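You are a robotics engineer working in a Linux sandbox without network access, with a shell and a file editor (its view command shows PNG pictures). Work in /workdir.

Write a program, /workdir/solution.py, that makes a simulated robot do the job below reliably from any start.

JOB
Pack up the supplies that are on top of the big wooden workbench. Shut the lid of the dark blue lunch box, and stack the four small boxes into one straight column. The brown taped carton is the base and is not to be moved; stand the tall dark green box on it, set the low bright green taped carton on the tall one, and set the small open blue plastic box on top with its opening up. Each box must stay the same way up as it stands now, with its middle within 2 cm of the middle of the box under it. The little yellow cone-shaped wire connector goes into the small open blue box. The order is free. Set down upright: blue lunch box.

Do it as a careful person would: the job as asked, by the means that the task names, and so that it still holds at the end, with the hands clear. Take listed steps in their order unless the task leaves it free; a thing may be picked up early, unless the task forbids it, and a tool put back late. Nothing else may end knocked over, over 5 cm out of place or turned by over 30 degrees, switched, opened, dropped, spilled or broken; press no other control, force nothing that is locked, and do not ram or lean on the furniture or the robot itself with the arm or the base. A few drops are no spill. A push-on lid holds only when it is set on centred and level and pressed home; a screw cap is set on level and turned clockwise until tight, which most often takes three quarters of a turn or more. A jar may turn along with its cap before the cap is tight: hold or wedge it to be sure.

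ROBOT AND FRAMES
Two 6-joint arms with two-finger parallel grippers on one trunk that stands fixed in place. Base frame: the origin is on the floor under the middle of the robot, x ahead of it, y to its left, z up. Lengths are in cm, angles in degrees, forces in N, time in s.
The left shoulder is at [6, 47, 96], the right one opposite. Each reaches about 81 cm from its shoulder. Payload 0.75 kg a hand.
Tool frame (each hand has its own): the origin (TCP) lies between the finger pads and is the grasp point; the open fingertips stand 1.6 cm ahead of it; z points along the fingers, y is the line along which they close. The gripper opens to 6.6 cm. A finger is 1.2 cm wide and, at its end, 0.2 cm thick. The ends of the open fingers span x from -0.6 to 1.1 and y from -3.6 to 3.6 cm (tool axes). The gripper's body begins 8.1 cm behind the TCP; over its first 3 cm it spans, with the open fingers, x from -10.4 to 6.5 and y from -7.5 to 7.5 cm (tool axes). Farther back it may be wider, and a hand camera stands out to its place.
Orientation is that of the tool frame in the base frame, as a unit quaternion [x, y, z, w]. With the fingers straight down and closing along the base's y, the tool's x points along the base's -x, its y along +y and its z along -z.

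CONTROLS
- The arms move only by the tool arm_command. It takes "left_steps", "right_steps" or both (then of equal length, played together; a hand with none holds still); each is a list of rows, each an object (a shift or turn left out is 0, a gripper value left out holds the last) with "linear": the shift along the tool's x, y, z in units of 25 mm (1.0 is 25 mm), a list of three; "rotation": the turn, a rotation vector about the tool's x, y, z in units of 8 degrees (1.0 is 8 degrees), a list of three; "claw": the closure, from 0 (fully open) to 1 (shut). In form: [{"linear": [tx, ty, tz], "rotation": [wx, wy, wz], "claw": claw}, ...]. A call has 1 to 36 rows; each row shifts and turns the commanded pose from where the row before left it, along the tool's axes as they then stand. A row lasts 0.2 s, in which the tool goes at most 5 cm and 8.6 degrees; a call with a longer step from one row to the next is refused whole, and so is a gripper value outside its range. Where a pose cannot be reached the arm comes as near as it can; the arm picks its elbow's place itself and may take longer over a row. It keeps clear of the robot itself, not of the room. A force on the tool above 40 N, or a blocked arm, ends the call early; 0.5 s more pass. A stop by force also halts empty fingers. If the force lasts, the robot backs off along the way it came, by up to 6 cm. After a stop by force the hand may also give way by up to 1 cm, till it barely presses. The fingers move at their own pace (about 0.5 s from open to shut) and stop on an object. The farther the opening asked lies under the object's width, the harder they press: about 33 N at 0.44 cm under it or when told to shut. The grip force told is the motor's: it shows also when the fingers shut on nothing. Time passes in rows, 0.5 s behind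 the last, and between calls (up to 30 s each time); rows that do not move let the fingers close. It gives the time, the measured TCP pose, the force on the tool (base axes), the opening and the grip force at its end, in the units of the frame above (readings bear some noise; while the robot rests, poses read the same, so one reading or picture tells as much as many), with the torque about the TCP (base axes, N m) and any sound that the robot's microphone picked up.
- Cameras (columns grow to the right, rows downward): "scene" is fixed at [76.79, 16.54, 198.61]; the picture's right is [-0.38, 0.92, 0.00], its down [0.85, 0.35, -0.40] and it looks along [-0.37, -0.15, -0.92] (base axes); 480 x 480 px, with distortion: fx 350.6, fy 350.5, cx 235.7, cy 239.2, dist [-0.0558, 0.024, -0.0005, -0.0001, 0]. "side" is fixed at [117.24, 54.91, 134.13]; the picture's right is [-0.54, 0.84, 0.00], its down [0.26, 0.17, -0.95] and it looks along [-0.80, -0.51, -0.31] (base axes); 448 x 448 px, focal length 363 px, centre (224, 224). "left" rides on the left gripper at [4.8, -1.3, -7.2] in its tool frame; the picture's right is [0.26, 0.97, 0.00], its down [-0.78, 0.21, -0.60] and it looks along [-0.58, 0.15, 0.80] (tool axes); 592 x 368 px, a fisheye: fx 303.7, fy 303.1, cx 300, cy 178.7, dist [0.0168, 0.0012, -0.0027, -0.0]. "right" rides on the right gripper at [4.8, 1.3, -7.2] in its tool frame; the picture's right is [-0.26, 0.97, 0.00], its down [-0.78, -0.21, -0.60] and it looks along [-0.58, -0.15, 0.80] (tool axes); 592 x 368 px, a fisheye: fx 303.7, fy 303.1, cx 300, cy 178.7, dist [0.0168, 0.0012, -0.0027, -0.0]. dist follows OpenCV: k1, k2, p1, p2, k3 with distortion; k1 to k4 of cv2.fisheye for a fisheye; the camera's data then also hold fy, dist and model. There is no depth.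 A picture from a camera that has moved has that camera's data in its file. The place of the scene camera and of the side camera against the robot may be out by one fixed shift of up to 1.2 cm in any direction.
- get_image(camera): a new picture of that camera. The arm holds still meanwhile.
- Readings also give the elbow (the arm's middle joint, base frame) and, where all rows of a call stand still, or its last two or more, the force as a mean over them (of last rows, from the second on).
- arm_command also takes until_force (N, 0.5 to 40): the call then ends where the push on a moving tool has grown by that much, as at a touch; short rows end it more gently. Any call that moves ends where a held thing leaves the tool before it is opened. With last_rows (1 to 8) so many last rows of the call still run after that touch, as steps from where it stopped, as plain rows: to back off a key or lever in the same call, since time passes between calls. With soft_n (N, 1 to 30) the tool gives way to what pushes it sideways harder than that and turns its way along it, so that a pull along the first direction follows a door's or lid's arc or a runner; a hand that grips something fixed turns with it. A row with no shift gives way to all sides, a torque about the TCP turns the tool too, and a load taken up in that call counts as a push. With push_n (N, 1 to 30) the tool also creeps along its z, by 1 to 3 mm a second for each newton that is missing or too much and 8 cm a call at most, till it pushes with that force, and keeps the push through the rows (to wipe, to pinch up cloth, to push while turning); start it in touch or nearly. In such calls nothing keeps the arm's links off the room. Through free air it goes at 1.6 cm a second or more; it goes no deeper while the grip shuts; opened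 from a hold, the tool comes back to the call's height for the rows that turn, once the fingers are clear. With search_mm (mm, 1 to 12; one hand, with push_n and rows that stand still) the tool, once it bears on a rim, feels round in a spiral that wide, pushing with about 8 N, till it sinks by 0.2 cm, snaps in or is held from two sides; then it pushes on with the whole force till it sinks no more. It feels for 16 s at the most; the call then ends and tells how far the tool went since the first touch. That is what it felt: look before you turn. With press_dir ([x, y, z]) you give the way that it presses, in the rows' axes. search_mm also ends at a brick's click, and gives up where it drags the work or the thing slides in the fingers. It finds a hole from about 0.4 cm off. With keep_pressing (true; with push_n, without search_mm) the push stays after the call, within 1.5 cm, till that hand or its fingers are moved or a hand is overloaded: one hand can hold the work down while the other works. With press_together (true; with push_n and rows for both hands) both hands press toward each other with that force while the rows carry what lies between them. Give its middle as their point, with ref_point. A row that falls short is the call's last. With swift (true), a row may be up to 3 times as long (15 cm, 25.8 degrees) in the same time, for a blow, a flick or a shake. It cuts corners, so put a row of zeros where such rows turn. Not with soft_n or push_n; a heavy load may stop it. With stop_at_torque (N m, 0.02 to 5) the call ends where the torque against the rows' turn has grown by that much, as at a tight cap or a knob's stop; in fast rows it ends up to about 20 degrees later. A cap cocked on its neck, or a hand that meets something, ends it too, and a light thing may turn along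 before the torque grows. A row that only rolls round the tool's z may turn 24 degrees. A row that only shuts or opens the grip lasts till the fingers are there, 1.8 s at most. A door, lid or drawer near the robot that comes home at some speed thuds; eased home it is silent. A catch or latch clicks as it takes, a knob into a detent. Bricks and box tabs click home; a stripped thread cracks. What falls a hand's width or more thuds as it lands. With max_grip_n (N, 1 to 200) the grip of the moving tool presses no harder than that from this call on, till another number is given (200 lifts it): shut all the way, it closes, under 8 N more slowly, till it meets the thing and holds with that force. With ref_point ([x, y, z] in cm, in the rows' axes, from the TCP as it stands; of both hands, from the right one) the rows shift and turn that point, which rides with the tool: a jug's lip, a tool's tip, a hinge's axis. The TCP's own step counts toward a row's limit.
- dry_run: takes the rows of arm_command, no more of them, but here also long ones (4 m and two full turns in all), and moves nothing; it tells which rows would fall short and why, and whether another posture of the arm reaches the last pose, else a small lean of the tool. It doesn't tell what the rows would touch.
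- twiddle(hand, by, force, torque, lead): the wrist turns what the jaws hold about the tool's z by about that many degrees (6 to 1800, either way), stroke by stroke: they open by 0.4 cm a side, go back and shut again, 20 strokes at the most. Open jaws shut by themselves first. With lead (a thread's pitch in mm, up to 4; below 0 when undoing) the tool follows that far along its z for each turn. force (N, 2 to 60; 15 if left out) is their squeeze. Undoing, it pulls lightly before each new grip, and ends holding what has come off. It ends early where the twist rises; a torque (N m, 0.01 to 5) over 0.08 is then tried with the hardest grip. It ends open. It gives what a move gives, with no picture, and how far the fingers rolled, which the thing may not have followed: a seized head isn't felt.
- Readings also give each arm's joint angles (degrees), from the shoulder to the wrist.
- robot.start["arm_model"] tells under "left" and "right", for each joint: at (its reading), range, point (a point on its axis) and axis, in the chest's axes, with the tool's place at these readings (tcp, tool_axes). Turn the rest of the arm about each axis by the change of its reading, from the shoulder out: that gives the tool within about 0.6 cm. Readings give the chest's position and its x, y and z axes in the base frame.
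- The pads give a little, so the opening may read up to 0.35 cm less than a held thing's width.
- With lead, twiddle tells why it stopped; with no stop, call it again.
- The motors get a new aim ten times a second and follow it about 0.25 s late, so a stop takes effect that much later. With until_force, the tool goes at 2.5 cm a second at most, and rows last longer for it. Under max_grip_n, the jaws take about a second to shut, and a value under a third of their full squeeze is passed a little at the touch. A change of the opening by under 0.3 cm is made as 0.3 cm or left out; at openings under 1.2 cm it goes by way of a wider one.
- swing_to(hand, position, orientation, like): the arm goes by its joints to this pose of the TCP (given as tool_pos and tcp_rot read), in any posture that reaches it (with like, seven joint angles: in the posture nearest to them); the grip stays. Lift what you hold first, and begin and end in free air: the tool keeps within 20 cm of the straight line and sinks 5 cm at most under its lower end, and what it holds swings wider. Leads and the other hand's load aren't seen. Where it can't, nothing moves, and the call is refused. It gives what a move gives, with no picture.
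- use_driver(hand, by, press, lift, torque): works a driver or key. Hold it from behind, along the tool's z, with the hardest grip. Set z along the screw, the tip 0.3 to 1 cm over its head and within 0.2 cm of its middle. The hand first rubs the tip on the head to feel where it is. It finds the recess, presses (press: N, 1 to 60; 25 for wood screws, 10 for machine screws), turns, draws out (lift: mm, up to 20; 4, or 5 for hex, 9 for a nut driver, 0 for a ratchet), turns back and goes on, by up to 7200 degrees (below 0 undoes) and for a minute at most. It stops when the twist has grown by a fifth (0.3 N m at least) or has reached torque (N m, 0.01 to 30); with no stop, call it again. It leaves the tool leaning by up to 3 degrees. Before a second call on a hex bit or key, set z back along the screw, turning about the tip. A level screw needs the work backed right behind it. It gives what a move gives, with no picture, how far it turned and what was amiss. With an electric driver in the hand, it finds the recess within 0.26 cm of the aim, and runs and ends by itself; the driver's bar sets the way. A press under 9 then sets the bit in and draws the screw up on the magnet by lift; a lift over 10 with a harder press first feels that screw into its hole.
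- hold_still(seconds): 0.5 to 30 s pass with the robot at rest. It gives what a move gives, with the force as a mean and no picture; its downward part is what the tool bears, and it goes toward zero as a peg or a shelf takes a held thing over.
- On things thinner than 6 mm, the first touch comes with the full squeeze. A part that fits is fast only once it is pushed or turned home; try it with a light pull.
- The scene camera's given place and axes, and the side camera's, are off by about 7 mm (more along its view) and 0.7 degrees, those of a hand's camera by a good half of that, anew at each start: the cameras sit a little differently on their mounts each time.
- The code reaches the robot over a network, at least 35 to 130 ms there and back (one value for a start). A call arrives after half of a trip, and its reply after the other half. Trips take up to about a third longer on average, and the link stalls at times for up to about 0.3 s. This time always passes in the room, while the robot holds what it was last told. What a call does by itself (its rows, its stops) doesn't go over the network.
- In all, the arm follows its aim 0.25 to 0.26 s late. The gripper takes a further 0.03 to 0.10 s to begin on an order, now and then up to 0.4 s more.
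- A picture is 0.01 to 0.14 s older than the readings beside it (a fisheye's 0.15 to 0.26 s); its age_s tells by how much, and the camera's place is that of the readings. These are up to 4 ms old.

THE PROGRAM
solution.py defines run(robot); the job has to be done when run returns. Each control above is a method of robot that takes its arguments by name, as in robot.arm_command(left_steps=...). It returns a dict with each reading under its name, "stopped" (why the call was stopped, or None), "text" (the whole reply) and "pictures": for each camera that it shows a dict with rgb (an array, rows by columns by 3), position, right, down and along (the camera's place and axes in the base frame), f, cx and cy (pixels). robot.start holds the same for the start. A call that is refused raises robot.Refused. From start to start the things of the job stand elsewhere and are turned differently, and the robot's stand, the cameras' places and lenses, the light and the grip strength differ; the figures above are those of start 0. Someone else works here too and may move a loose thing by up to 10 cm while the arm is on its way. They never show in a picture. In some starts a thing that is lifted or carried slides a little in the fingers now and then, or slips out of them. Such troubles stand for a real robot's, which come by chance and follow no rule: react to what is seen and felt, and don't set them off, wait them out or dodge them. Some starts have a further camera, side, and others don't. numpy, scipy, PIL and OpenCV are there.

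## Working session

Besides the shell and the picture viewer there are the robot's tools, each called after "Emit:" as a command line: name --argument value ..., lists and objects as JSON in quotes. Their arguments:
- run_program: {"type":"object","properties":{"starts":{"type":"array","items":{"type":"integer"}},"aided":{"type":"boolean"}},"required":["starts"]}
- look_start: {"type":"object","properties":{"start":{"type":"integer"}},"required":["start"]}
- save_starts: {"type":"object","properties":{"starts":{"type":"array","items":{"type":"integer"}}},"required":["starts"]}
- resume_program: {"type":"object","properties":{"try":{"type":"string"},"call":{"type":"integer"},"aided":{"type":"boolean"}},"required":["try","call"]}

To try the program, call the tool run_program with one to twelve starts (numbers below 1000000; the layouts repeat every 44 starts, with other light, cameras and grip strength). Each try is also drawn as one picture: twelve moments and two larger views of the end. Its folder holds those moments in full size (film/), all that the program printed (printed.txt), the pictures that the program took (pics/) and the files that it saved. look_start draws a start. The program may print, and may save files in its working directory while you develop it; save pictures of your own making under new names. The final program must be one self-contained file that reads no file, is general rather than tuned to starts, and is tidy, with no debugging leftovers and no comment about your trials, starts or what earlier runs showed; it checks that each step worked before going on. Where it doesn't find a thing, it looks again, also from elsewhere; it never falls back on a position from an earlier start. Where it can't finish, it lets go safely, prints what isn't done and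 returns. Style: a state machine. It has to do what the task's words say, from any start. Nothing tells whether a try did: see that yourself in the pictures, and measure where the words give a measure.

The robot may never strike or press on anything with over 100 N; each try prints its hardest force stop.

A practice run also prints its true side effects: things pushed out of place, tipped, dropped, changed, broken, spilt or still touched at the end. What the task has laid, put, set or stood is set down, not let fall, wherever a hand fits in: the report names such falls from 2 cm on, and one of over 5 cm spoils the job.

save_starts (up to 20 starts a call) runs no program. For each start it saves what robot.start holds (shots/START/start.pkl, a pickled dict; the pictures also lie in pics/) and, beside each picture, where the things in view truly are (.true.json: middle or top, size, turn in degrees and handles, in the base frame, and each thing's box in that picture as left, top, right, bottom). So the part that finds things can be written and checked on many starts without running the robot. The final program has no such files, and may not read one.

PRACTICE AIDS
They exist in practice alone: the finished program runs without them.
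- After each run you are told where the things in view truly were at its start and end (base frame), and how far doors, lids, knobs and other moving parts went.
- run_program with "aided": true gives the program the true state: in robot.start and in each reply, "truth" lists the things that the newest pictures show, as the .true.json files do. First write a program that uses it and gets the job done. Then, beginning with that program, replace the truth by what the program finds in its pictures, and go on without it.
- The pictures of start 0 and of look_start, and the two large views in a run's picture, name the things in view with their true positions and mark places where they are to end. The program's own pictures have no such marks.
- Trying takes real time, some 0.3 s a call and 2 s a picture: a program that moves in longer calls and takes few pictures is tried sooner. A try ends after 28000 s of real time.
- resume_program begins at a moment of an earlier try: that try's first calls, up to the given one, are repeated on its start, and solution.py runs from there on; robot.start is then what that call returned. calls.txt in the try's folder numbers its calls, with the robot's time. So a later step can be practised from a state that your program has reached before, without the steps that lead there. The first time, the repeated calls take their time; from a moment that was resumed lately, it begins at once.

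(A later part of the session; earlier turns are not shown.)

```bash
cd /workdir/dev; cat parts/60_plan.py parts/65_route.py
```

```text
# ---------------------------------------------------------------------------------- planning

def gaps(balls, blocks):
    """The least distance of each set of balls from the blocks."""
    gap = np.full(balls.shape[:-2], 50.0)
    for pose, size in blocks:
        out = np.abs((balls[..., :3] - pose[:3, 3]) @ pose[:3, :3]) - size / 2
        distances = norm(np.maximum(out, 0)) + np.minimum(out.max(-1), 0) - balls[..., 3]
        gap = np.minimum(gap, distances.min(-1))
    return gap


def heights(balls):
    return (balls[..., 2] - balls[..., 3]).min(-1) - BENCH


def strain(joints):
    """The cost of postures that are stretched, folded or near the wrist's dead point."""
    elbow, wrist = joints[..., 2], np.abs(joints[..., 4])
    cost = (4 * ramp(elbow, 60, 28) ** 2 + 3 * ramp(elbow, 135, 165) ** 2
            + 0.5 * ramp(wrist, 14, 4) + 0.5 * ramp(wrist, 70, 120))
    return np.where(allowed(joints), cost, np.inf)


def posture_costs(arm, poses, blocks, opening=WIDE_OPEN, room=2.5, least=0.25):
    """The cost of putting the tool at each of these poses: `room` around it is ample."""
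    joints = arm.joints_at(poses)
    costs = strain(joints)
    reached = np.isfinite(costs)
    balls = arm.balls_at(joints[reached], opening)
    gap = np.minimum(gaps(balls, blocks), heights(balls) + np.minimum(1.5 * heights(balls), 1.2))
    costs[reached] += np.where(gap > least, 4 * ramp(gap, room, least) ** 2, np.inf)
    return costs


def pitched(yaw, pitch):
    """The tool's axes when it points along yaw, dipped by pitch, with its camera underneath."""
    return turn(2, yaw) @ turn(1, 90 + np.asarray(pitch))


def backed(poses, distance):
    return poses @ pose_of(-np.multiply.outer(distance, Z))


@dataclass
class Grasps:
    """Ways to grip a thing: the tool's poses in the thing's frame, how far back along its fingers
    the hand is clear of the thing, and their costs; the opening, and the weight to be borne."""
    poses: np.ndarray
    gates: np.ndarray
    costs: np.ndarray
    opening: float
    weight: float = 0.0

    def __getitem__(self, index):
        return Grasps(self.poses[index], self.gates[index], self.costs[index], self.opening, self.weight)

    def overload(self, arm, places):
        """Per place of the thing and per grasp, from 0 to 1 as the shoulder nears its limit."""
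        joints = arm.joints_at(places[..., None, :, :] @ self.poses)
        return np.nan_to_num(ramp(burden(joints, self.weight), STRENGTH - 0.12, STRENGTH))

    def access(self, arm, places, blocks):
        """Per place of the thing and per grasp, the cost of going in, lifting and backing out."""
        tools = places[..., None, :, :] @ self.poses
        costs = np.array([posture_costs(arm, poses, blocks, self.opening) for poses in
                          (tools, shifted(tools, 2 * Z), backed(tools, self.gates / 2),
                           backed(tools, self.gates + 1))])
        return costs.max(0) + 0.3 * costs.mean(0) + 1.2 * self.overload(arm, places)


def box_grasps(box, off_centre_cost):
    """Grips across the box's width near its top, from its near end or from above."""
    length, _, height = box.size
    depths = (2.5, 4) if height > 10 else (1.5, 2.8) if height > 5 else (1.1, 1.7)
    pitch, back, depth = grid(np.r_[12:40:4, 40:91:10], np.linspace(-1, 1, 7) * (length / 2 - 0.9), depths).T
    poses = pose_of(np.c_[-back, 0 * back, height / 2 - depth], pitched(0, pitch))
    slope = np.radians(pitch)
    gates = 1.8 + np.minimum((length / 2 - back + 1.8) / (np.cos(slope) + 1e-6), (depth + 1.8) / np.sin(slope))
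    costs = off_centre_cost * (back / 3) ** 2 + 0.2 * (depth == depths[0]) + 0.5 * (back < 0)
    body = carry_balls(poses, hand_balls(WIDE_OPEN)[24:])
    clear = ((back >= 0) | (pitch >= 50)) & (gaps(body, [(np.eye(4), box.size)]) > 1)
    clear &= heights(body) + BENCH + height / 2 > 0.15
    return Grasps(poses, gates, costs, WIDE_OPEN, box.weight)[clear]


def connector_grasps():
    """Grips from any side, with the fingertips just above the bench."""
    yaw, pitch = grid(np.arange(0, 360, 15), np.arange(40, 91, 10)).T
    poses = pose_of(axes=pitched(yaw, pitch))
    poses = shifted(poses, -poses[:, :3, :3] @ (FINGERTIP - 0.7 * Z) - 0.1 * Z)
    costs = 0.6 * np.sin(np.radians(yaw)) ** 2 + 0.01 * np.abs(pitch - 70)
    return Grasps(poses, np.full(len(yaw), 5.0), costs, 4.0)


def drop_poses(box, away):
    """Tool poses, in the open box's frame, with the fingertips in it; and their costs.

    The hand leans from the heading `away` in that frame, or from the nearer end of the box.
    """
    end = away - wrap(away, 180)
    way, tilt, roll, along, depth = grid(np.linspace(end, away, 3), np.arange(0, 46, 7.5), [-90, 0, 90],
                                         np.arange(-1, 3.1, 1), np.arange(2.5, 5.6, 0.5)).T
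    axes = pitched(way, 90 - tilt) @ turn(2, roll + way - end)
    tips = np.outer(along, turn(2, end) @ X) + np.outer(box.size[2] / 2 - depth, Z)
    poses = pose_of(tips - axes @ FINGERTIP, axes)
    points = carry(poses, finger_edges(RELEASE_OPENING, 26)[:, :2].reshape(-1, 3))
    room = np.maximum((box.size[:2] / 2 - 0.27 - np.abs(points[..., :2])).min(-1),
                      points[..., 2] - box.size[2] / 2).min(-1)
    costs = 1.5 * ramp(room, 0.9, 0.3) + 3 * np.maximum(4.8 - depth, 0)
    return Grasps(poses, depth + 1.8, costs, RELEASE_OPENING)[room > 0.3]


def pulling_touches(box, side):
    """Two ways to draw a box towards one of its long sides with one finger's pad: hooked behind
    the other side, or laid on the top. With each comes how far to aim below it."""
    _, width, height = box.size / 2
    for opening, offsets, depth, press, pitches, rolls in (
            (WIDE_OPEN, [-width - 0.6, -width - 1.1], 1.2, 0.0, np.arange(40, 66, 5), np.arange(0, 41, 10)),
            (3.6, [width - 1.0], -0.3, 2.8, [30], [75])):
        yaw, pitch, roll, back, offset = grid(np.arange(0, 71, 7.5), pitches, rolls, [0, 1.5, 2.5, 3.4], offsets).T
        axes = pitched(-side * yaw, pitch) @ turn(2, -side * roll)
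        tips = np.c_[-back, side * offset, np.full_like(back, height - depth)]
        poses = pose_of(tips - axes @ (FINGERTIP - side * Y * opening / 2), axes)
        points = np.pad(finger_edges(opening, 26).reshape(-1, 3), ((0, 0), (0, 1)))
        room = gaps(carry_balls(poses, np.r_[points, hand_balls(opening)]), [(np.eye(4), box.size)])
        gates = 1.8 + (depth + 1.8) / np.sin(np.radians(pitch))
        costs = ramp(room, 0.6, 0.2) + press * (1 + 0.1 * back)
        yield Grasps(poses, gates, costs, opening)[room > 0.15], press


def easing_shift(world, arm, box):
    """The shift along the bench that brings a gripped box near enough for the shoulder to lift it."""
    slant, length = grid(np.arange(-60, 61, 15), np.arange(0, 8.1, 0.5)).T
    shifts = turn(2, heading(arm.shoulder - box.middle) + slant) @ X * length[:, None]
    tools, blocks = shifted(arm.pose, shifts), world.obstacles(box)
    lanes = shifted(box.pose, np.multiply.outer([0.3, 0.6, 1], shifts))
    gap = gaps(carry_balls(lanes, box.balls()), blocks).min(0)
    free = (gap >= min(gap[0], 1.2)) & (box.corners(lanes[-1])[..., 0].min(-1) > world.front)
    excess = np.maximum(burden(arm.joints_at(tools), box.weight) - STRENGTH + 0.04, 0)
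    costs = 150 * excess + 0.3 * length + 0.3 * posture_costs(arm, tools, blocks, arm.opening)
    return shifts[np.where(free & np.isfinite(costs), costs, np.inf).argmin()]


def lid_arc(world, arm):
    """The poses in which the shut fingers push the lid over from behind, and their cost."""
    box = world.lunch_box
    angles = np.r_[105, np.arange(105, 19, -5), 5]
    touches = np.outer(3.2 + 2 * ramp(angles, 70, 20), X) + LID_THICKNESS * Z
    tips = carry(box.pose @ lid_pose(angles), touches[:, None])[:, 0]
    tips[0] -= 3.5 * box.pose[:3, 0]
    tips[-2, :2] = tips[-1, :2]
    facing = heading(box.pose[:3, 0])
    radial = wrap(heading(box.middle - arm.shoulder) - facing)
    yaw, first, last = grid([0, np.clip(radial, -20, 20)], [25, 35, 45], [55, 65, 75]).T[..., None]
    axes = pitched(facing + yaw, last + (first - last) * ramp(angles, 20, 105))
    poses = pose_of(tips - axes @ FINGERTIP, axes)
    costs = posture_costs(arm, poses, world.obstacles(box), 0).max(-1)
    costs += (np.abs(first - 35) + np.abs(last - 75))[:, 0] / 50
    return poses[costs.argmin()], costs.min()


@dataclass
class Transfer:
    """One arm takes a thing from where it stands, with one grasp, to the column or the bench.

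    With `press` the thing is not gripped but pulled along the bench.
    """
    cost: float
    arm: Arm
    thing: Thing
    start: np.ndarray
    grasp: Grasps
    place: np.ndarray = None
    support: Thing = None
    press: float = None
    joints_at_grip: np.ndarray = None


def cheapest(options):
    return min(options, key=lambda option: option.cost)


class Planner:
    """Chooses the next transfer. A layout maps things to poses, which may be still to come."""

    DETOUR = 2.5
    USUAL_FETCH = 4.5
    TIGHT = 9.0
    HOPELESS = 20.0
    PULL_LENGTH = 6.5

    def __init__(self, world, unstacking=False):
        self.world = world
        self.fixed = world.obstacles(*world.boxes, world.connector)
        self.layout = {thing: thing.pose for thing in world.placed() if thing is not world.lunch_box}
        self.pending = [box for box in world.boxes if box not in world.column or unstacking and box is world.pile[-1]]
        self.grasps = {box: box_grasps(box, 0.4 if box is world.open_box else 1.2) for box in self.pending}
        for grasps in self.grasps.values():
            grasps.costs += RANDOM.uniform(0, world.whim, len(grasps.costs))

    def blocks(self, layout, *without):
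        return self.fixed + [(pose, thing.size) for thing, pose in layout.items() if thing not in without]

    def ahead(self, layout, box):
        """The layout when it is this box's turn to go on to the column."""
        layout = dict(layout)
        for earlier in self.pending[:self.pending.index(box)]:
            support = self.world.under(earlier)
            layout[earlier] = shifted(layout[support], Z * (support.size[2] + earlier.size[2]) / 2)
        return layout

    def take(self, arm, box, layout):
        """The box's pose with either end towards the hand, and the cost of each grasp on each."""
        ends = layout[box] @ pose_of(axes=turn(2, [0, 180]))
        return ends, self.grasps[box].access(arm, ends, self.blocks(layout, box)) + self.grasps[box].costs

    def put(self, arm, box):
        """The box's poses on the column in every heading, and the cost of each grasp at each."""
        layout, support = self.ahead(self.layout, box), self.world.under(box)
        yaws = np.arange(0, 360, 7.5)
        places = shifted(layout[support] @ pose_of(axes=turn(2, yaws)), Z * (support.size[2] + box.size[2]) / 2)
        grasps = self.grasps[box]
        costs = grasps.access(arm, places, self.blocks(layout, box)) + 6 * grasps.overload(arm, places) ** 6
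        return places, costs + 0.5 * np.abs(np.sin(np.radians(yaws)))[:, None]

    def stack(self, arm, box):
        (ends, take), (places, put) = self.take(arm, box, self.layout), self.put(arm, box)
        costs = take.min(0) + put.min(0)
        best = costs.argmin()
        return Transfer(costs[best], arm, box, ends[take[:, best].argmin()], self.grasps[box][best],
                        places[put[:, best].argmin()], self.world.under(box))

    def drop(self, arm, layout):
        """How the arm best reaches into the open box, and the cost."""
        box = self.world.open_box
        drops = drop_poses(box, heading(layout[box][:3, 3] - arm.shoulder) - heading(layout[box][:3, 0]))
        costs = drops.costs + 0.5 * drops.access(arm, layout[box], self.blocks(layout, box, self.world.connector))
        return drops[costs.argmin()], costs.min()

    def fetch(self, layout):
        connector, grasps, options = self.world.connector, connector_grasps(), []
        for arm in self.world.arms:
            costs = grasps.access(arm, layout[connector], self.blocks(layout, connector)) + grasps.costs
            if np.isfinite(costs.min()):
                costs += self.drop(arm, layout)[1]
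            options.append(Transfer(costs.min(), arm, connector, layout[connector], grasps[costs.argmin()]))
        return cheapest(options)

    def fetches(self, layout):
        """The connector's transfer before each of the boxes that are still to be stacked."""
        return [self.fetch(self.ahead(layout, box)) for box in self.pending]

    def grip_cost(self, box, layout):
        """How hard a box will be to grip when its turn comes."""
        later = self.ahead(layout, box)
        return min(self.HOPELESS, *[self.take(arm, box, later)[1].min() for arm in self.world.arms])

    def pull(self, layout):
        """The best way to draw the low box, which the base can hem in, out sideways."""
        box = self.world.low_box
        blocks, best = self.blocks(layout, box), Transfer(np.inf, None, box, None, None)
        for slant, end, side in itertools.product((0, -45, 45), layout[box] @ pose_of(axes=turn(2, [0, 180])), (-1, 1)):
            if slant and best.cost < self.TIGHT:
                break
            way = shifted(end, np.outer([0, 0.5, 1], side * self.PULL_LENGTH * turn(2, slant) @ end[:3, 1]))
            gap = gaps(carry_balls(way, box.balls()), blocks)
            if gap[1:].min() < min(gap[0], 1.5) - 0.5 or box.corners(way[-1])[:, 0].min() < self.world.front:
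                continue
            after = self.grip_cost(box, {**layout, box: way[-1]})
            for arm, (touches, press) in itertools.product(self.world.arms, pulling_touches(box, side)):
                costs = touches.access(arm, way, blocks).max(0) + touches.costs + 0.1 * after
                costs += RANDOM.uniform(0, self.world.whim, len(costs))
                if costs.min() < best.cost:
                    best = Transfer(costs.min(), arm, box, end, touches[costs.argmin()], way[-1], press=press)
        return best

    def hindrances(self, layout):
        """How hard each thing will be to get at when its turn comes."""
        world, costs = self.world, {box: self.grip_cost(box, layout) for box in self.pending}
        if costs.get(world.low_box, 0) > self.TIGHT:
            costs[world.low_box] = min(costs[world.low_box], self.TIGHT + 0.5 * self.pull(layout).cost)
        if world.connector in layout:
            costs[world.connector] = np.clip(cheapest(self.fetches(layout)).cost - self.USUAL_FETCH, 0, self.HOPELESS)
        return costs

    def free_spots(self, box):
        """Poses on the bench among the things of the job, in every heading, and their costs."""
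        front = self.world.front
        x, y, yaw = grid(np.arange(front + 3, CLUTTER_X - 8, 2.5), np.arange(-45, 46, 3.0),
                         np.arange(0, 360, 15.0)).T
        spots = pose_of(np.c_[x, y, np.full_like(x, BENCH + box.size[2] / 2)], turn(2, yaw)).reshape(-1, 24, 4, 4)
        foot = carry_balls(spots, box.balls()[box.balls()[:, 2] < 0.01 - box.size[2] / 2] + [0, 0, 1, 0])
        gap = gaps(foot, self.blocks(self.layout, box))
        return spots, np.where((foot[..., 0].min(-1) > front) & (gap > 2), 2 * ramp(gap, 5, 2), np.inf)

    def by_spot(self, arm, box, spots, blocks, costs):
        """For each spot, the best of the grasps with these costs elsewhere, and its whole cost."""
        chosen = np.argsort(costs)[:24]
        chosen = chosen[costs[chosen] <= costs.min() + 2]
        table = np.full(spots.shape[:2] + (len(chosen),), np.inf)
        if np.isfinite(costs.min()):
            facing = np.abs(wrap(heading(spots[..., :3, 0]) - heading(spots[..., :3, 3] - arm.shoulder))) < 110
            table[facing] = self.grasps[box][chosen].access(arm, spots[facing], blocks) + costs[chosen]
        return chosen[table.argmin(-1)], table.min(-1)

    def set_aside(self, box, limit=np.inf):
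        """The best transfer of a box to a spot on the bench from which it can go on, or None.

        Its cost takes in the way on to the column and what the other things are hindered by then.
        """
        spots, costs = self.free_spots(box)
        spots[np.isinf(costs)] = np.nan
        later = self.blocks(self.ahead(self.layout, box), box)
        onward = np.min([self.by_spot(arm, box, spots, later, self.put(arm, box)[1].min(0)
                                      + self.grasps[box].costs)[1] for arm in self.world.arms], axis=0)
        costs += np.minimum(onward, np.roll(onward, 12, 1)) + self.DETOUR
        transfer = None
        for arm in self.world.arms:
            ends, take = self.take(arm, box, self.layout)
            grasps, totals = self.by_spot(arm, box, spots, self.blocks(self.layout, box), take.min(0))
            totals += costs
            for _ in range(10):
                best = np.unravel_index(totals.argmin(), totals.shape)
                if totals[best] >= limit:
                    break
                hindrances = self.hindrances({**self.layout, box: spots[best]})
                cost = totals[best] + sum(hindrances.values()) - hindrances[box]
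                if cost < limit:
                    limit, end = cost, ends[take[:, grasps[best]].argmin()]
                    transfer = Transfer(cost, arm, box, end, self.grasps[box][grasps[best]], spots[best])
                totals[norm(spots[..., :2, 3] - spots[best][:2, 3]) < 7] = np.inf
        return transfer

    def hems_in(self, top, box):
        """Whether a box that cannot be got at could be if the top box were off the column."""
        layout = {thing: pose for thing, pose in self.layout.items() if thing is not top}
        return any(np.isfinite(self.take(arm, box, layout)[1].min()) for arm in self.world.arms)

    def clear_top(self):
        top = self.world.pile[-1]
        transfer = Planner(self.world, unstacking=True).set_aside(top)
        if transfer is None:
            raise Trouble(f"no arm can take the {top.name} off the column")
        return transfer

    def next_transfer(self):
        """The connector or the next box, unless it pays to move some box on the bench first."""
        arms, first, top = self.world.arms, self.pending[0], self.world.pile[-1]
        if top in self.pending[1:]:
            return self.clear_top()
        fetches = self.fetches(self.layout) if self.world.connector in self.layout else []
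        fetch_now = fetches and fetches[0].cost < cheapest(fetches).cost + 0.5
        if fetch_now and fetches[0].cost < self.USUAL_FETCH + self.DETOUR:
            return fetches[0]
        direct = cheapest(self.stack(arm, first) for arm in arms)
        hindrances = self.hindrances(self.layout)
        transfer, gain = fetches[0] if fetch_now else direct, 0
        for box in self.pending:
            least = min((self.put(arm, box)[1] + self.grasps[box].costs).min() for arm in arms)
            own = min(direct.cost, 2 * self.HOPELESS) if box is first else least + hindrances[box]
            cost = own + sum(hindrances.values()) - hindrances[box]
            detour = self.set_aside(box, cost - gain) if cost - gain > least + self.DETOUR else None
            if detour:
                transfer, gain = detour, cost - detour.cost
        if not gain and self.TIGHT < hindrances.get(self.world.low_box, 0) < self.grip_cost(self.world.low_box, self.layout):
            return self.pull(self.layout)
        if np.isfinite(transfer.cost):
            return transfer
        if top is self.world.base or not self.hems_in(top, first):
            raise Trouble(f"no arm can take the {first.name} to the column")
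        return self.clear_top()


def levelled(arm, path):
    """The path with its wrist joints bent so that the load stays upright between the ends."""
    def tilts(joints):
        return (arm.pose_at(joints) @ arm.grip)[..., :2, 2]

    wanted = np.linspace(tilts(path[0]), tilts(path[-1]), len(path))
    path = path.copy()
    for _ in range(4):
        misses = wanted - tilts(path)
        slopes = (tilts(path[:, None] + 0.01 * np.eye(6)[3:]) - tilts(path)[:, None]) / 0.01
        square = np.swapaxes(slopes, 1, 2) @ slopes + 2e-5 * np.eye(2)
        path[:, 3:] += np.clip((slopes @ np.linalg.solve(square, misses[..., None]))[..., 0], -15, 15)
    upright = norm(wanted - tilts(path)).max() < 0.15 and np.abs(np.diff(path, axis=0)).max() < 9
    return path if upright else None


class Router:
    """Finds a path of joints for one arm, clear of the things, the bench and the other arm."""

    CARRYING_HEIGHTS = 3.5, 8, 11, 19

    def __init__(self, world, arm, room):
        self.arm, self.room, self.front = arm, room, world.front
        self.blocks = world.obstacles() + world.other(arm).blocks()
        self.load = None if arm.load is None else carry_balls(arm.grip, arm.load.balls())
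        self.upright = arm.load in world.boxes

    def clearances(self, joints):
        balls = self.arm.balls_at(joints)
        if self.load is None:
            return np.minimum(gaps(balls, self.blocks), heights(balls))
        balls = np.concatenate([balls, carry_balls(self.arm.pose_at(joints), self.load)], -2)
        return np.minimum(gaps(balls, self.blocks), 1.8 * heights(balls))

    def through(self, *stops):
        """The path through these joints, or None if it comes too near something or asks too much."""
        path = [stops[0][None]]
        for start, end in zip(stops[:-1], stops[1:]):
            path.append(np.linspace(start, end, int(np.abs(end - start).max() / 2) + 2)[1:])
        path = np.concatenate(path)
        path = levelled(self.arm, path) if self.upright else path
        if path is None or not allowed(path[len(path) // 8 + 1:]).all():
            return None
        burdens = burden(path, self.arm.weight)
        if burdens.max() > max(STRENGTH, burdens[0], burdens[-1]):
            return None
        gone = np.r_[0, np.cumsum(norm(np.diff(self.arm.pose_at(path)[:, :3, 3], axis=0)))]
        clearances = self.clearances(path)
        needed = np.minimum(clearances[0] + 0.12 * gone, clearances[-1] + 0.12 * (gone[-1] - gone)) - 0.3
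        return path if (clearances > np.minimum(needed, self.room)).all() else None

    def low_ways(self, start, goal):
        """Stops that keep the load low over the bench and raise it late, the safest first."""
        arm, floor = self.arm, BENCH + self.arm.load.size[2] / 2
        first, last = arm.pose_at(np.array([start, goal])) @ arm.grip
        spots = grid(np.arange(self.front + 3, CLUTTER_X - 5, 3.5), np.arange(-49, 50, 3.5))
        spots = np.r_[[first[:2, 3], last[:2, 3]], spots]
        spot, share = grid(np.arange(len(spots)), [0, 0.5, 1]).T
        turned = twist(np.outer(share, between(first, last) * [0, 0, 0, 1, 1, 1]), first[:3, 3]) @ first
        like = np.where([[True], [False], [False]], start, (start + np.outer(share, goal - start))[:, None])
        least, ways = min(self.room, *self.clearances(np.array([start, goal]))), []
        for height in self.CARRYING_HEIGHTS:
            feet = pose_of(np.c_[spots[spot.astype(int)], np.full(len(spot), floor + height)], turned[:, :3, :3])
            loads = np.stack(np.broadcast_arrays(
                first, shifted(first, max(floor + height - first[2, 3], 0) * Z), feet,
                shifted(feet, max(last[2, 3] - floor - height, 0) * Z), last), 1)
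            stops = nearest_wrist(arm.joints_at(loads[:, 1:-1] @ inverse(arm.grip)), like)
            costs = self.risks(loads[..., :3, 3] - floor * Z) + strain(stops).sum(-1)
            costs += np.abs(np.diff(stops, axis=1, append=np.broadcast_to(goal, (len(spot), 1, 6)))).max(-1).sum(-1) / 50
            best = np.argsort(costs)[:np.isfinite(costs).sum()]
            best = best[self.clearances(stops[best]).min(-1) > least - 0.3][:40]
            ways += zip(costs[best], stops[best])
        return [stops for _, stops in sorted(ways, key=lambda way: way[0])]

    def risks(self, corners):
        """The harm if the load were to fall, summed along straight ways from corner to corner."""
        x, _, fall = np.moveaxis(np.linspace(corners[:, :-1], corners[:, 1:], 6), -1, 0)
        harm = 0.05 + ramp(fall, 3, 14) + 2 * ramp(x - self.front - 0.3 * fall, 3, -1)
        return (harm.mean(0) * norm(np.diff(corners, axis=1))).sum(-1)

    def stops_near(self, joints):
        """Postures a little above and behind one, the nearest first."""
        pose = self.arm.pose_at(joints)
        inward = (self.arm.shoulder - pose[:3, 3]) * [1, 1, 0]
        moves = [up * Z + back * way for up in (0, 5, 11, 19, 28) for back in (0, 6, 14, 24)
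                 for way in (-pose[:3, 2], inward / norm(inward)) if up or back]
        stops = nearest_wrist(self.arm.joints_at(shifted(pose, np.array(sorted(moves, key=norm)))), joints)
        stops = stops[allowed(stops) & (stops[:, 2] > min(joints[2], 42))]
        return [stop for stop in stops if self.clearances(stop) > self.room]

    def ways(self, start, goal):
        """Lists of stops between two postures, in the order in which to try them."""
        if self.load is not None:
            yield from self.low_ways(start, goal)
        yield []
        firsts = [stop for stop in self.stops_near(start) if self.through(start, stop) is not None]
        lasts = [stop for stop in self.stops_near(goal) if self.through(stop, goal) is not None]
        ways = [[stop] for stop in firsts + lasts] + list(itertools.product(firsts, lasts))
        ways.sort(key=lambda way: norm(np.diff([start, *way, goal], axis=0)[:, :3]).sum())
        yield from ways[:60] + ways[60::max(len(ways) // 120, 1)]
        if not self.upright:
            yield from ([first, self.arm.home, last] for first in firsts[::4] for last in lasts[::4])

    def route(self, goal):
        paths = (self.through(self.arm.joints, *way, goal) for way in self.ways(self.arm.joints, goal))
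        return next((path for path in paths if path is not None), None)


def nearest_wrist(joints, like):
    """Of the wrist's two postures, the one nearer to `like` that leaves room to move."""
    other = flipped(joints)
    nearer = (norm(other - like) < norm(joints - like)) & (np.abs(other[..., [3, 5]]).max(-1) < 130)
    return np.where((nearer & allowed(other))[..., None], other, joints)


def viewpoints(world, arm, sights, distance, elevation, room, facing=None):
    """Poses from which the hand's camera sees the things at the given poses, the best first.

    `distance`, `elevation` and the heading `facing` are what is liked, not what must be.
    """
    points = np.concatenate([thing.corners(pose) * 0.8 + pose[:3, 3] * 0.2 for thing, pose in sights])
    target = (points.min(0) + points.max(0)) / 2
    radial = heading(target - arm.shoulder)
    yaw, slope, far, above = grid(radial + np.arange(-48, 49, 12), np.arange(-5, 76, 8),
                                  distance * np.array([0.8, 1, 1.2, 1.5, 1.9]), [0, 8, 18]).T
    spread = np.degrees(np.arctan(np.ptp(points[:, 2]) * 0.62 / far))
    angle = np.radians(np.maximum(spread + 9, 15) + above)
    axes = pitched(yaw, slope + np.degrees(angle))
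    ray = np.c_[-np.sin(angle), -0.13 * np.sign(arm.mount[1, 3]) * np.sin(angle), np.cos(angle)]
    poses = pose_of(target - (axes @ (arm.mount[:3, 3] + ray * far[:, None])[..., None])[..., 0], axes)
    other = world.other(arm)
    costs = posture_costs(arm, poses, world.obstacles() + other.blocks() + [
        (pose, thing.size) for thing, pose in sights], room=room * 1.5, least=room)
    costs += 3 * np.abs(np.log(far / distance)) + np.abs(slope - elevation) / 25 + above / 40
    costs += np.abs(wrap(yaw - (radial if facing is None else facing))) / 60
    costs += RANDOM.uniform(0, world.whim, len(costs))
    best = np.argsort(costs)[:150]
    best = best[np.isfinite(costs[best])]
    blocks, balls = world.blocks(*[thing for thing, _ in sights]), other.balls_at(other.joints)
    hidden = [hidden_behind((poses[index] @ arm.mount)[:3, 3], points, blocks, balls).mean() for index in best]
    return poses[best[np.argsort(costs[best] + 6 * np.array(hidden))]]
```

```bash
cd /workdir/dev; cat parts/70_skills.py
```

```text
# ------------------------------------------------------------------------------------ skills

class Skills:
    """The single acts that the job is made of. Each checks itself and raises Trouble if it fails."""

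    def __init__(self, world, eyes):
        self.world, self.eyes = world, eyes

    def travel(self, arm, goals, room=3.5):
        """Go to the first of these postures that a clear path leads to."""
        def first_path():
            for router in (Router(self.world, arm, room * share) for share in (1, 0.5)):
                for path in (router.route(goal) for goal in goals if allowed(goal)):
                    if path is not None:
                        return path
            raise Trouble(f"no clear way for the {arm.side} arm")

        arm.persist(first_path, 2.0 if arm.load else 4.0)

    def go(self, arm, poses, room=3.5):
        joints = arm.joints_at(np.reshape(poses, (-1, 4, 4)))
        self.travel(arm, [*nearest_wrist(joints, arm.joints), *joints[:1]], room)

    def park(self, arm):
        if np.abs(arm.joints - arm.home).max() > 3:
            self.travel(arm, [arm.home])
        arm.extra_lag[:] = 0

    def withdraw(self, arm):
        """Take an empty hand out from between the things, back along its fingers, and park it."""
        if gaps(arm.balls_at(arm.joints), self.world.blocks()) < 2.5:
            with contextlib.suppress(Trouble):
                arm.slide(shifted(backed(arm.pose, 6), Z), within=3)
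        self.park(arm)

    def other_views(self):
        """Pictures of the bench by every camera, from one place after another."""
        for camera in ("scene", "side"):
            if camera in self.eyes.robot.start["pictures"]:
                yield self.eyes.picture(camera)
        for inward, arm in itertools.product((40, 0, 70), self.world.arms):
            way = turn(2, -inward * arm.outward) @ X
            with contextlib.suppress(Trouble):
                arm.set_opening(WIDE_OPEN)
                self.go(arm, pose_of(arm.shoulder + 36 * way + 26 * Z, pitched(heading(way), 75)), 7)
                view = self.eyes.hand_view(arm)
                self.park(arm)
                yield view

    def look_at(self, arm, thing, poses, room):
        """Sight a thing from the best of these viewpoints, and from elsewhere if that fails."""
        for _ in range(2):
            self.go(arm, poses[:4], room + 0.5)
            if self.eyes.sight(arm, thing):
                return
            poses = poses[norm(poses[:, :3, 3] - arm.pose[:3, 3]) > 6]
        raise Trouble(f"the {thing.name} is not where it was")

    def inspect(self, arm, thing, distance=24, elevation=35, room=3.0, facing=None):
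        self.look_at(arm, thing, viewpoints(self.world, arm, [(thing, thing.pose)], distance, elevation, room,
                                            facing), room)

    def shut_lid(self):
        """Push the lid over, then press on it harder and harder until its catch clicks."""
        world, box = self.world, self.world.lunch_box
        arm = min(world.arms, key=lambda arm: lid_arc(world, arm)[1])
        poses, cost = lid_arc(world, arm)
        if np.isinf(cost):
            raise Trouble("no arm can reach the lid")
        poses = poses if world.lid_angle else poses[[-2, -2, -1]]
        before, clicks = box.middle, arm.clicks
        arm.set_opening(0, max_grip_n=10)
        self.go(arm, poses[0])
        if self.eyes.survey(self.eyes.picture("scene"), [box]) or norm(box.middle - before) > 1.5:
            raise Trouble("the lunch box is not where it was")
        arm.follow(arm.line(poses[1:-1]), 1.2, touching=True)
        world.set_lid(0)
        arm.touch_down(shifted(poses[-1], Z), 3.5)
        with contextlib.suppress(Stopped):
            for force in range(4, 38, 3):
                if arm.clicks == clicks:
                    arm.press(force)
        arm.slide(poses[-2], within=1.5)
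        world.latched = arm.clicks > clicks
        if not world.latched:
            raise Trouble("the lid's catch did not click")

    def enter(self, arm, thing, grasp, tolerance):
        """Line the fingers up with a thing by the hand's camera, then go in along them."""
        self.go(arm, backed(thing.pose @ grasp.poses, grasp.gates + 1.2))
        for attempt in range(7):
            if not self.eyes.sight(arm, thing):
                raise Trouble(f"the {thing.name} does not show in front of the fingers")
            gate = backed(thing.pose @ grasp.poses, grasp.gates)
            off = np.abs(inverse(gate) @ arm.pose)[:2, 3]
            if attempt and (off < np.array(tolerance) + 0.02 * attempt).all():
                return arm.slide(thing.pose @ grasp.poses)
            arm.slide(gate, within=min(tolerance))
        raise Trouble(f"the fingers do not line up with the {thing.name}")

    def reach(self, transfer):
        """Bring the open fingers to where a transfer begins."""
        arm, thing, grasp = transfer.arm, transfer.thing, transfer.grasp
        thing.pose = transfer.start
        arm.set_opening(WIDE_OPEN)
        self.inspect(arm, thing, facing=heading((thing.pose @ grasp.poses)[:3, 2]))
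        arm.set_opening(grasp.opening)
        self.enter(arm, thing, grasp, (0.35, 0.2 if thing is self.world.connector else 0.1))

    def pull(self, transfer):
        """Draw a box along the bench with one finger."""
        arm, box = transfer.arm, transfer.thing
        self.reach(transfer)
        before, tool = box.middle, shifted(arm.pose, -transfer.press * Z)
        goal = shifted(tool, (transfer.place - transfer.start)[:3, 3])
        with contextlib.suppress(Stopped):
            arm.follow(arm.line([tool, goal]), 0.6, touching=True)
        arm.slide(shifted(backed(arm.pose, transfer.grasp.gates), Z), within=1.5)
        self.park(arm)
        if self.eyes.survey(self.eyes.picture("scene"), [box]) or norm(box.middle - before) < 1:
            raise Trouble(f"the {box.name} did not follow the finger")

    def pick(self, transfer):
        arm, thing, grasp = transfer.arm, transfer.thing, transfer.grasp
        self.reach(transfer)
        with contextlib.suppress(Stopped):
            arm.set_opening(0, max_grip_n=thing.squeeze)
        if not thing.fills(arm.opening):
            self.let_go(arm, grasp)
            raise Trouble(f"the fingers missed the {thing.name}")
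        place = (inverse(thing.pose) @ arm.pose)[:3, 3]
        if thing is not self.world.connector:
            place[1] = 0
        arm.grip = inverse(pose_of(place, grasp.poses[:3, :3]))
        if burden(arm.joints, thing.weight) > STRENGTH - 0.02:
            with contextlib.suppress(Trouble):
                arm.slide(shifted(arm.pose, easing_shift(self.world, arm, thing) - 0.2 * Z), within=1)
            transfer.start = thing.stood_under(arm.pose @ arm.grip)
        arm.load, transfer.joints_at_grip = thing, arm.joints
        arm.slide(shifted(arm.pose, 2.5 * Z), pace=0.8, within=1)

    def set_down(self, transfer, tool):
        """Lower the load by feel to where it stands when the tool has about this pose."""
        arm, thing = transfer.arm, transfer.thing
        self.go(arm, shifted(tool, 4.5 * Z))
        arm.touch_down(shifted(tool, 3.5 * Z), 7, step=0.7)
        self.let_go(arm, transfer.grasp)
        thing.pose = thing.stood_under(thing.pose)

    def put_back(self, transfer):
        """Set the load down again where it was taken up."""
        arm = transfer.arm
        with contextlib.suppress(Stopped):
            arm.slide(shifted(arm.pose, 2.5 * Z), within=2)
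        self.set_down(transfer, arm.pose_at(transfer.joints_at_grip))
        transfer.thing.pose = transfer.start

    def let_go(self, arm, grasp):
        """Open the fingers, centre them again if they spring aside, and back out along them."""
        held = arm.pose
        if arm.load:
            arm.load.pose = held @ arm.grip
        arm.load = None
        arm.set_opening(max(grasp.opening, arm.opening + 0.6))
        aside = (inverse(held) @ arm.pose)[1, 3]
        centred = arm.pose @ pose_of(-aside * Y)
        if abs(aside) > 0.1:
            arm.slide(backed(centred, 0.7), pace=0.6, within=1.5)
        arm.slide(backed(centred, grasp.gates + 1), within=1.5)

    def stow(self, arm):
        """Take the connector in the hand down into the open box."""
        world, planner = self.world, Planner(self.world)
        drop, cost = planner.drop(arm, planner.layout)
        if np.isinf(cost):
            raise Trouble("the open box is out of reach")
        self.inspect(arm, world.open_box, elevation=50)
        self.enter(arm, world.open_box, drop, (0.2, 0.3))
        world.stowed = True
        self.let_go(arm, drop)
        self.park(arm)
        if self.eyes.spilt(self.eyes.picture("scene")):
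            world.stowed = False
            raise Trouble("the wire connector lies beside the open box")

    def watch(self, watcher, arm, goal):
        """Correct by the other hand's camera how the load sits in the hand; its miss of a goal."""
        load = self.eyes.gauge(watcher, arm.load, arm.pose @ arm.grip)
        grip = inverse(arm.pose) @ load
        if abs(grip[1, 3]) > 2.2 or abs(grip[1, 1]) < np.cos(np.radians(12)):
            raise Trouble(f"the {arm.load.name} does not show square between the fingers")
        arm.grip = grip
        return between(load, goal)

    def hover(self, watcher, arm, goal):
        """Bring the load level to a pose in the air."""
        for attempt in range(5):
            arm.slide(goal @ inverse(arm.grip), pace=0.8, within=0.25)
            miss = self.watch(watcher, arm, goal)
            if norm(miss[:2]) < 0.4 + 0.1 * attempt and norm(miss[3:5]) < 2.5 + 0.5 * attempt:
                return
        raise Trouble(f"the {arm.load.name} does not come over its place")

    def stack(self, transfer):
        """Set a box on the column while the other hand's camera watches it."""
        world, arm, box, support = self.world, transfer.arm, transfer.thing, transfer.support
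        watcher, place = world.other(arm), transfer.place.copy()
        inward = (arm.shoulder - place[:3, 3]) * [1, 1, 0]
        self.go(arm, shifted(place, 4.5 * Z + 4 * inward / norm(inward)) @ inverse(arm.grip))
        watcher.set_opening(WIDE_OPEN)
        sights = [(box, place), (support, support.pose), (box, arm.pose @ arm.grip)]
        self.look_at(watcher, support, viewpoints(world, watcher, sights, 28, 35, 4), 3)
        if norm(self.watch(watcher, arm, arm.pose @ arm.grip)[:3]) > 1.5:
            arm.slide(sights[-1][1] @ inverse(arm.grip), pace=0.8, within=1)
            self.eyes.sight(watcher, support)
        place[:2, 3] = support.middle[:2]
        for tolerance in (0.7, 0.9, 1.2):
            self.hover(watcher, arm, shifted(place, 1.6 * Z))
            arm.touch_down(place @ inverse(arm.grip))
            miss = self.watch(watcher, arm, place)
            if max(norm(miss[:2]), abs(miss[2])) < tolerance:
                break
            arm.slide(shifted(arm.pose, 1.5 * Z), pace=0.8, within=1)
        else:
            raise Trouble(f"the {box.name} does not settle on its place")
        level = support.middle[2] + support.size[2] / 2
        self.let_go(arm, transfer.grasp)
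        box.pose = box.stood_under(box.pose, level)
        box.pose = box.stood_under(self.eyes.gauge(watcher, box, box.pose), level)

    def measure_pile(self):
        """Measure from both sides how each box of the pile stands on the one under it."""
        world, pile = self.world, self.world.pile
        weights, sums = np.zeros((len(pile) - 1, 3, 3)), np.zeros((len(pile) - 1, 3))
        for arm in world.arms:
            with contextlib.suppress(Trouble):
                arm.set_opening(WIDE_OPEN)
                self.look_at(arm, pile[-1], viewpoints(world, arm, [(box, box.pose) for box in pile], 34, 25, 5), 4)
                view = self.eyes.hand_view(arm)
                seen = [self.eyes.measure(view, box, box.pose) for box in pile]
                ray = (pile[-1].middle - view.pose[:3, 3]) * [1, 1, 0]
                weight = np.eye(3) - 0.85 * np.outer(ray, ray) / (ray @ ray)
                for index, (lower, upper) in enumerate(zip(seen, seen[1:])):
                    if lower is not None and upper is not None:
                        weights[index] += weight
                        sums[index] += weight @ (upper - lower)[:3, 3]
            self.park(arm)
        for index in reversed(range(len(pile) - 1)):
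            if not weights[index].any():
                raise Trouble(f"the {pile[index + 1].name} does not show on the {pile[index].name}")
            middle = pile[index + 1].middle - np.linalg.solve(weights[index], sums[index])
            pile[index].pose = shifted(pile[index].pose, (middle - pile[index].middle) * [1, 1, 0])
```

```bash
cd /workdir/dev; cat parts/80_job.py; cat dbg.py dbg_run.py mk.sh lg.sh
```

```text
# --------------------------------------------------------------------------------------- job

class State(Enum):
    SURVEY = auto()
    SEARCH = auto()
    ALIGN = auto()
    PLAN = auto()
    LID = auto()
    PULL = auto()
    PICK = auto()
    STOW = auto()
    SET_ASIDE = auto()
    STACK = auto()
    CHECK = auto()
    RECOVER = auto()
    FINISH = auto()
    DONE = auto()


class Job:
    """The state machine: each state has a method of its name that returns the next state."""

    MOST_TROUBLES, MOST_TRANSFERS = 14, 30
    TRIES_AT_LID = TRIES_AT_SEARCH = 3

    def __init__(self, robot):
        self.world = World(robot)
        self.eyes = Eyes(robot, self.world)
        self.skills = Skills(self.world, self.eyes)
        self.failures = (Trouble, robot.Refused)
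        self.troubles = Counter()
        self.transfer, self.transfers, self.missing = None, 0, []
        self.aligned = self.checked = False

    def run(self):
        state = State.SURVEY
        while state is not State.DONE:
            try:
                state = getattr(self, state.name.lower())()
            except self.failures as trouble:
                print(f"{state.name}: {trouble}")
                self.troubles[state] += 1
                hopeless = (sum(self.troubles.values()) > self.MOST_TROUBLES
                            or self.troubles[State.SEARCH] >= self.TRIES_AT_SEARCH)
                state = State.FINISH if hopeless else State.RECOVER

    def survey(self):
        for arm in sorted(self.world.arms, key=lambda arm: -arm.pose[0, 3]):
            self.skills.park(arm)
        self.missing = self.eyes.survey(self.eyes.picture("scene"), self.world.standing())
        return State.SEARCH if self.missing else State.PLAN

    def search(self):
        """Look for what is missing from elsewhere. The boxes are stacked even without the connector."""
        for view in self.skills.other_views():
            self.missing = self.eyes.survey(view, self.missing, insist=True)
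            if not self.missing:
                return State.PLAN
        if self.missing != [self.world.connector]:
            raise Trouble(f"the {self.missing[0].name} is not to be found")
        self.world.connector.pose = None
        return State.PLAN

    def align(self):
        """A first look by each hand from well away ties its camera to the scene camera."""
        for arm in self.world.arms:
            box = min(self.world.boxes[1:], key=lambda box: norm(box.middle - arm.shoulder))
            arm.set_opening(WIDE_OPEN)
            self.skills.inspect(arm, box, distance=36, elevation=45, room=7)
            self.skills.park(arm)
        self.aligned = True
        return State.PLAN

    def plan(self):
        world = self.world
        stacked = world.column == world.boxes
        if not self.aligned:
            return State.ALIGN
        if not world.latched and self.troubles[State.LID] < self.TRIES_AT_LID:
            return State.LID
        if not self.checked and (stacked or world.pile != world.column):
            return State.CHECK
        if stacked or self.transfers >= self.MOST_TRANSFERS:
            return State.FINISH
        self.transfers += 1
        self.transfer = Planner(world).next_transfer()
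        return State.PICK if self.transfer.press is None else State.PULL

    def lid(self):
        self.skills.shut_lid()
        return State.SURVEY

    def pull(self):
        self.skills.pull(self.transfer)
        return State.SURVEY

    def pick(self):
        self.checked = False
        self.skills.pick(self.transfer)
        if self.transfer.thing is self.world.connector:
            return State.STOW
        return State.STACK if self.transfer.support else State.SET_ASIDE

    def stow(self):
        self.skills.stow(self.transfer.arm)
        self.world.whim = 0.0
        return State.SURVEY

    def set_aside(self):
        self.skills.set_down(self.transfer, self.transfer.place @ inverse(self.transfer.arm.grip))
        return State.SURVEY

    def stack(self):
        self.skills.stack(self.transfer)
        self.world.whim = 0.0
        return State.SURVEY

    def check(self):
        self.skills.measure_pile()
        self.checked = True
        return State.PLAN

    def recover(self):
        """Empty the hands, park them, and start afresh from what the cameras show."""
        for arm in sorted(self.world.arms, key=lambda arm: arm.load is not None):
            if arm.load:
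                self.skills.put_back(self.transfer)
            self.skills.withdraw(arm)
        for arm in self.world.arms:
            arm.forget_error()
        self.aligned = self.checked = False
        self.world.whim += 0.6
        return State.SURVEY

    def finish(self):
        """Leave the hands empty and clear, and tell how the job stands."""
        world = self.world
        for arm in sorted(world.arms, key=lambda arm: arm.load is not None):
            with contextlib.suppress(*self.failures):
                if arm.load:
                    self.skills.put_back(self.transfer)
            with contextlib.suppress(*self.failures):
                if arm.load:
                    arm.touch_down(arm.pose, arm.pose[2, 3] - BENCH)
                    self.skills.let_go(arm, self.transfer.grasp)
                self.skills.withdraw(arm)
        undone = [f"the {thing.name} was not found" for thing in self.missing]
        undone += [f"the {box.name} is not on the column" for box in world.boxes[len(world.column):]]
        if not undone and not self.checked:
            undone.append("the column could not be measured")
        if not world.stowed:
            undone.append("the wire connector is not in the open box")
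        if not world.latched:
            undone.append("the lunch box's lid is not latched")
        print("Not done: " + "; ".join(undone) if undone else "The job is done.")
        return State.DONE


def run(robot):
    Job(robot).run()


# ---- debug tail
import pickle, time, traceback
np.set_printoptions(linewidth=200, suppress=True, precision=2)
NAMES = {'brown carton': 'box of cabinet screws', 'tall dark green box': 'screw box', 'bright green carton': 'box of brads',
         'open blue box': 'wall box', 'wire connector': 'wire connector', 'lunch box': 'lunch box'}
LOG = open('log.txt', 'w')
def log(*a): print(*a, file=LOG, flush=True)
class Proxy:
    def __init__(s, robot): s.r = robot; s.start = robot.start; s.Refused = robot.Refused; s.n = 0; s.calls = [('start', {}, robot.start)]; s.truth = {}; s.seen(robot.start); s.pic = 0
    def seen(s, o):
        for t in o.get('truth', []) or []:
            if t['centre'][0] < 78 or t['name'] != 'wire connector': s.truth[t['name']] = t
    def __getattr__(s, n):
        def f(**k):
            o = getattr(s.r, n)(**k); s.n += 1; s.seen(o)
            if n != 'get_image':
                h = k.get('hand') or ('left' if 'left_steps' in k else 'right')
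                extra = [l for l in o['text'].split('\n') if not l.startswith(('stops so far', 'stopped in', 'left_', 'right_', 'chest', 'time_s', 'left joints', 'right joints', 'truth'))]
                log('  #%d t%.0f %s %s' % (s.n, o['time_s'], h[0], len(k.get(h + '_steps', [])) or n), np.array(o[h + '_tool_pos']), 'q', np.delete(o[h + '_joint angles'], 2).round().astype(int),
                    'F', np.round(o[h + '_ft_force']).astype(int), 'w', o[h + '_gripper_width'], o[h + '_finger_force'], {a: b for a, b in k.items() if n == 'arm_command' and 'steps' not in a} or '', o['stopped'] or '', str(extra)[:300] if extra else '')
            else: s.pic += 1; log('  #%d pic %s' % (s.n, k['camera']))
            return o
        return f
FITS = []
def drawfit(im, f, col=(255, 0, 255)):
    rel = f.relative(f.state); eye = inverse(rel)[:3, 3]
    for e in f.shape.edges:
        m, h = e.middle, e.half
        if max((eye - m) @ a for a in e.faces) > 0:
            uv = f.view.pixels(carry(rel, m + np.linspace(-1, 1, 9)[:, None] * h))
            if np.abs(uv).max() < 3000: cv2.polylines(im, [(uv * 8).astype(np.int32)], False, col, 1, cv2.LINE_AA, 3)
def instrument(P):
    import copy
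    def wrapm(cls, name, after=None, before=None):
        old = getattr(cls, name)
        def new(self, *a, **k):
            if before: before(self, *a, **k)
            r = old(self, *a, **k)
            if after: after(self, r, *a, **k)
            return r
        setattr(cls, name, new)
    def init_after(f, r, *a, **k): f.made = (P.n, f.view.pose.copy(), f.view.open.copy() if f.view.fisheye else None)
    wrapm(Fit, '__init__', init_after)
    def polish_after(f, r, *a, **k):
        if not f.view.fisheye or len(f.shape.edges) == 6 and f.outline <= .9: return
        im = getattr(f.view, 'im', None)
        if im is None: im = f.view.im = (f.view.rgb * (0.7 + 0.3 * f.view.open[..., None])).astype(np.uint8); f.view.k = 0
        drawfit(im, f, (255, 0, 255) if sound(f) else (255, 0, 0)); f.view.k += 1
        txt = '#%d f%.2f s%.2f o%.2f x%.1f' % (P.n, f.fill, f.shown, f.outline, norm(f.state))
        cv2.putText(im, txt, (3, 368 - 16 * f.view.k + 10), 0, 0.5, (0, 0, 0), 3); cv2.putText(im, txt, (3, 368 - 16 * f.view.k + 10), 0, 0.5, (255, 255, 0), 1)
        cv2.imwrite('fit%03d.jpg' % P.n, im[..., ::-1])
        log('    fit', f.shape.size, txt, 'pose', f.pose[:3, 3], 'yaw%.1f lean%.1f' % (heading(f.pose[:3, 0]), lean(f.pose)), 'cam', (f.state @ f.doubt.T)[6:])
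        if DUMP: pickle.dump(dict(rgb=f.view.rgb.astype(np.uint8), view={k: getattr(f.view, k) for k in ('focal', 'centre', 'fisheye', 'distortion')}, pose=f.made[1], open=f.made[2] > .5, size=f.shape.size, guess=f.guess, doubt=f.doubt, pivot=f.pivot, blocks=f.blocks, balls=f.balls, state=f.state), open('fit%03d_%d.pkl' % (P.n, f.view.k), 'wb'))
    wrapm(Fit, 'polish', lambda f, r, *a: len(f.shape.edges) == 6 and polish_after(f, r)); wrapm(Fit, 'solve', lambda f, r: polish_after(r, r))
    def follow_after(arm, r, path, *a, **k): log('    follow miss', between(arm.pose_at(path[-1]), arm.pose), 'dq', arm.joints - path[-1], 'moved', (path[-1] - path[0]).round(1))
    wrapm(Arm, 'follow', follow_after)
    def tr(name):
        t = P.truth.get(NAMES[name]); return '' if not t else 'truth %s yaw %s tilt %s' % (t['centre'], t.get('yaw'), t.get('tilt'))
    def survey_after(e, r, *a, **k):
        for t in a[1]: log('    survey', t.name, None if t.pose is None else (t.middle, round(float(heading(t.pose[:3, 0])))), tr(t.name))
        log('    missing', [t.name for t in r])
    wrapm(Eyes, 'survey', survey_after)
    def spilt_after(e, r, view):
        box = e.world.open_box; mouth = grid(*[cells(l - 1, 0.2) for l in box.size[:2]], [box.size[2] / 2]); red, green, blue = view.sample(view.rgb, view.pixels(carry(inverse(view.pose) @ box.pose, mouth))[None])[0].T
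        log('    == spilt', r, 'count', ((blue < 0.85 * green - 2) & (red < 90)).sum(), tr('wire connector'), tr('open blue box'))
    wrapm(Eyes, 'spilt', spilt_after)
    wrapm(Skills, 'measure_pile', lambda s, r: [log('    == pile', b.name, s.world.offset(b), tr(b.name)) for b in s.world.pile[1:]])
    wrapm(Eyes, 'sight', lambda e, r, arm, thing, *a, **k: log('    sight', arm.side, thing.name, 'OK' if r else 'FAIL', 'err', arm.error, 'rel', (inverse(thing.pose) @ arm.pose)[:3, 3], tr(thing.name)))
    def tdesc(s, t): log('==', t.arm.side, t.thing.name, 'pitch %.0f' % np.degrees(np.arcsin(-t.grasp.poses[2, 2])), t.grasp.poses[:3, 3], 'gate %.1f' % t.grasp.gates, None if t.place is None else (t.place[:3, 3], round(float(heading(t.place[:3, 0])))), t.support and t.support.name)
    wrapm(Skills, 'reach', before=tdesc)
    W = {}
    def g_after(e, now, w, box, prior):
        ref = e.world.under(box); a, b = P.truth.get(NAMES[box.name]), P.truth.get(NAMES[ref.name])
        ray = now[:3, 3] - (w.pose @ w.mount)[:3, 3]; h = ray * [1, 1, 0] / norm(ray[:2]); B = np.array([h, np.cross(Z, h), Z])
        er = None if not a or not b else [B @ ((p[:3, 3] - ref.middle) - (np.array(a['centre']) - b['centre'])) for p in (prior, W['seen'], now)]
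        log('    watch', 'off', e.world.offset(box) + now[:3, 3] - box.middle, 'lean %.1f' % lean(now), 'd%.0f el%.0f' % (norm(ray), -np.degrees(np.arcsin(ray[2] / norm(ray)))), *([] if er is None else ['ERR prior', er[0], 'seen', er[1], 'fused', er[2], 'tilt', a.get('tilt')]))
    wrapm(Eyes, 'measure', lambda e, r, *a: W.update(seen=r)); wrapm(Eyes, 'gauge', g_after)
    wrapm(Arm, 'touch_down', lambda arm, r, goal, *a, **k: log('    == touched at %.1f above goal' % (arm.pose[2, 3] - goal[2, 3]), a))
    for st in State:
        if hasattr(Job, st.name.lower()): wrapm(Job, st.name.lower(), before=lambda j, n=st.name: log('=====', n, 'cpu %.0f' % time.process_time()))
    oldinit = Trouble.__init__
    def ti(s, *a): oldinit(s, *a); log('!!!!', *a)
    Trouble.__init__ = ti
    return wrapm
DUMP = True
def run(robot):
    P = Proxy(robot); instrument(P)
    try: Job(P).run()
    except Exception: log(traceback.format_exc()); print(traceback.format_exc()[-700:])
#!/bin/bash
# mk.sh [experiment]  -> solution.py with debug tail
cd /workdir/dev; if [ -n "$1" ]; then cat parts/[1-8]*.py dbg.py $1 > ../solution.py; else cat parts/*.py dbg.py dbg_run.py > ../solution.py; fi; python3 -m py_compile ../solution.py && wc -l ../solution.py
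#!/bin/bash
# compact log of a run
grep "==\|!!!\|watch\|FAIL\|click\|max_grip\|Error\|stopped" /workdir/runs/$1/log.txt | grep -v "PLAN\|SURVEY\|== place\|===== PICK\|^  #.*stopped in" | cut -c1-${2:-200}
```

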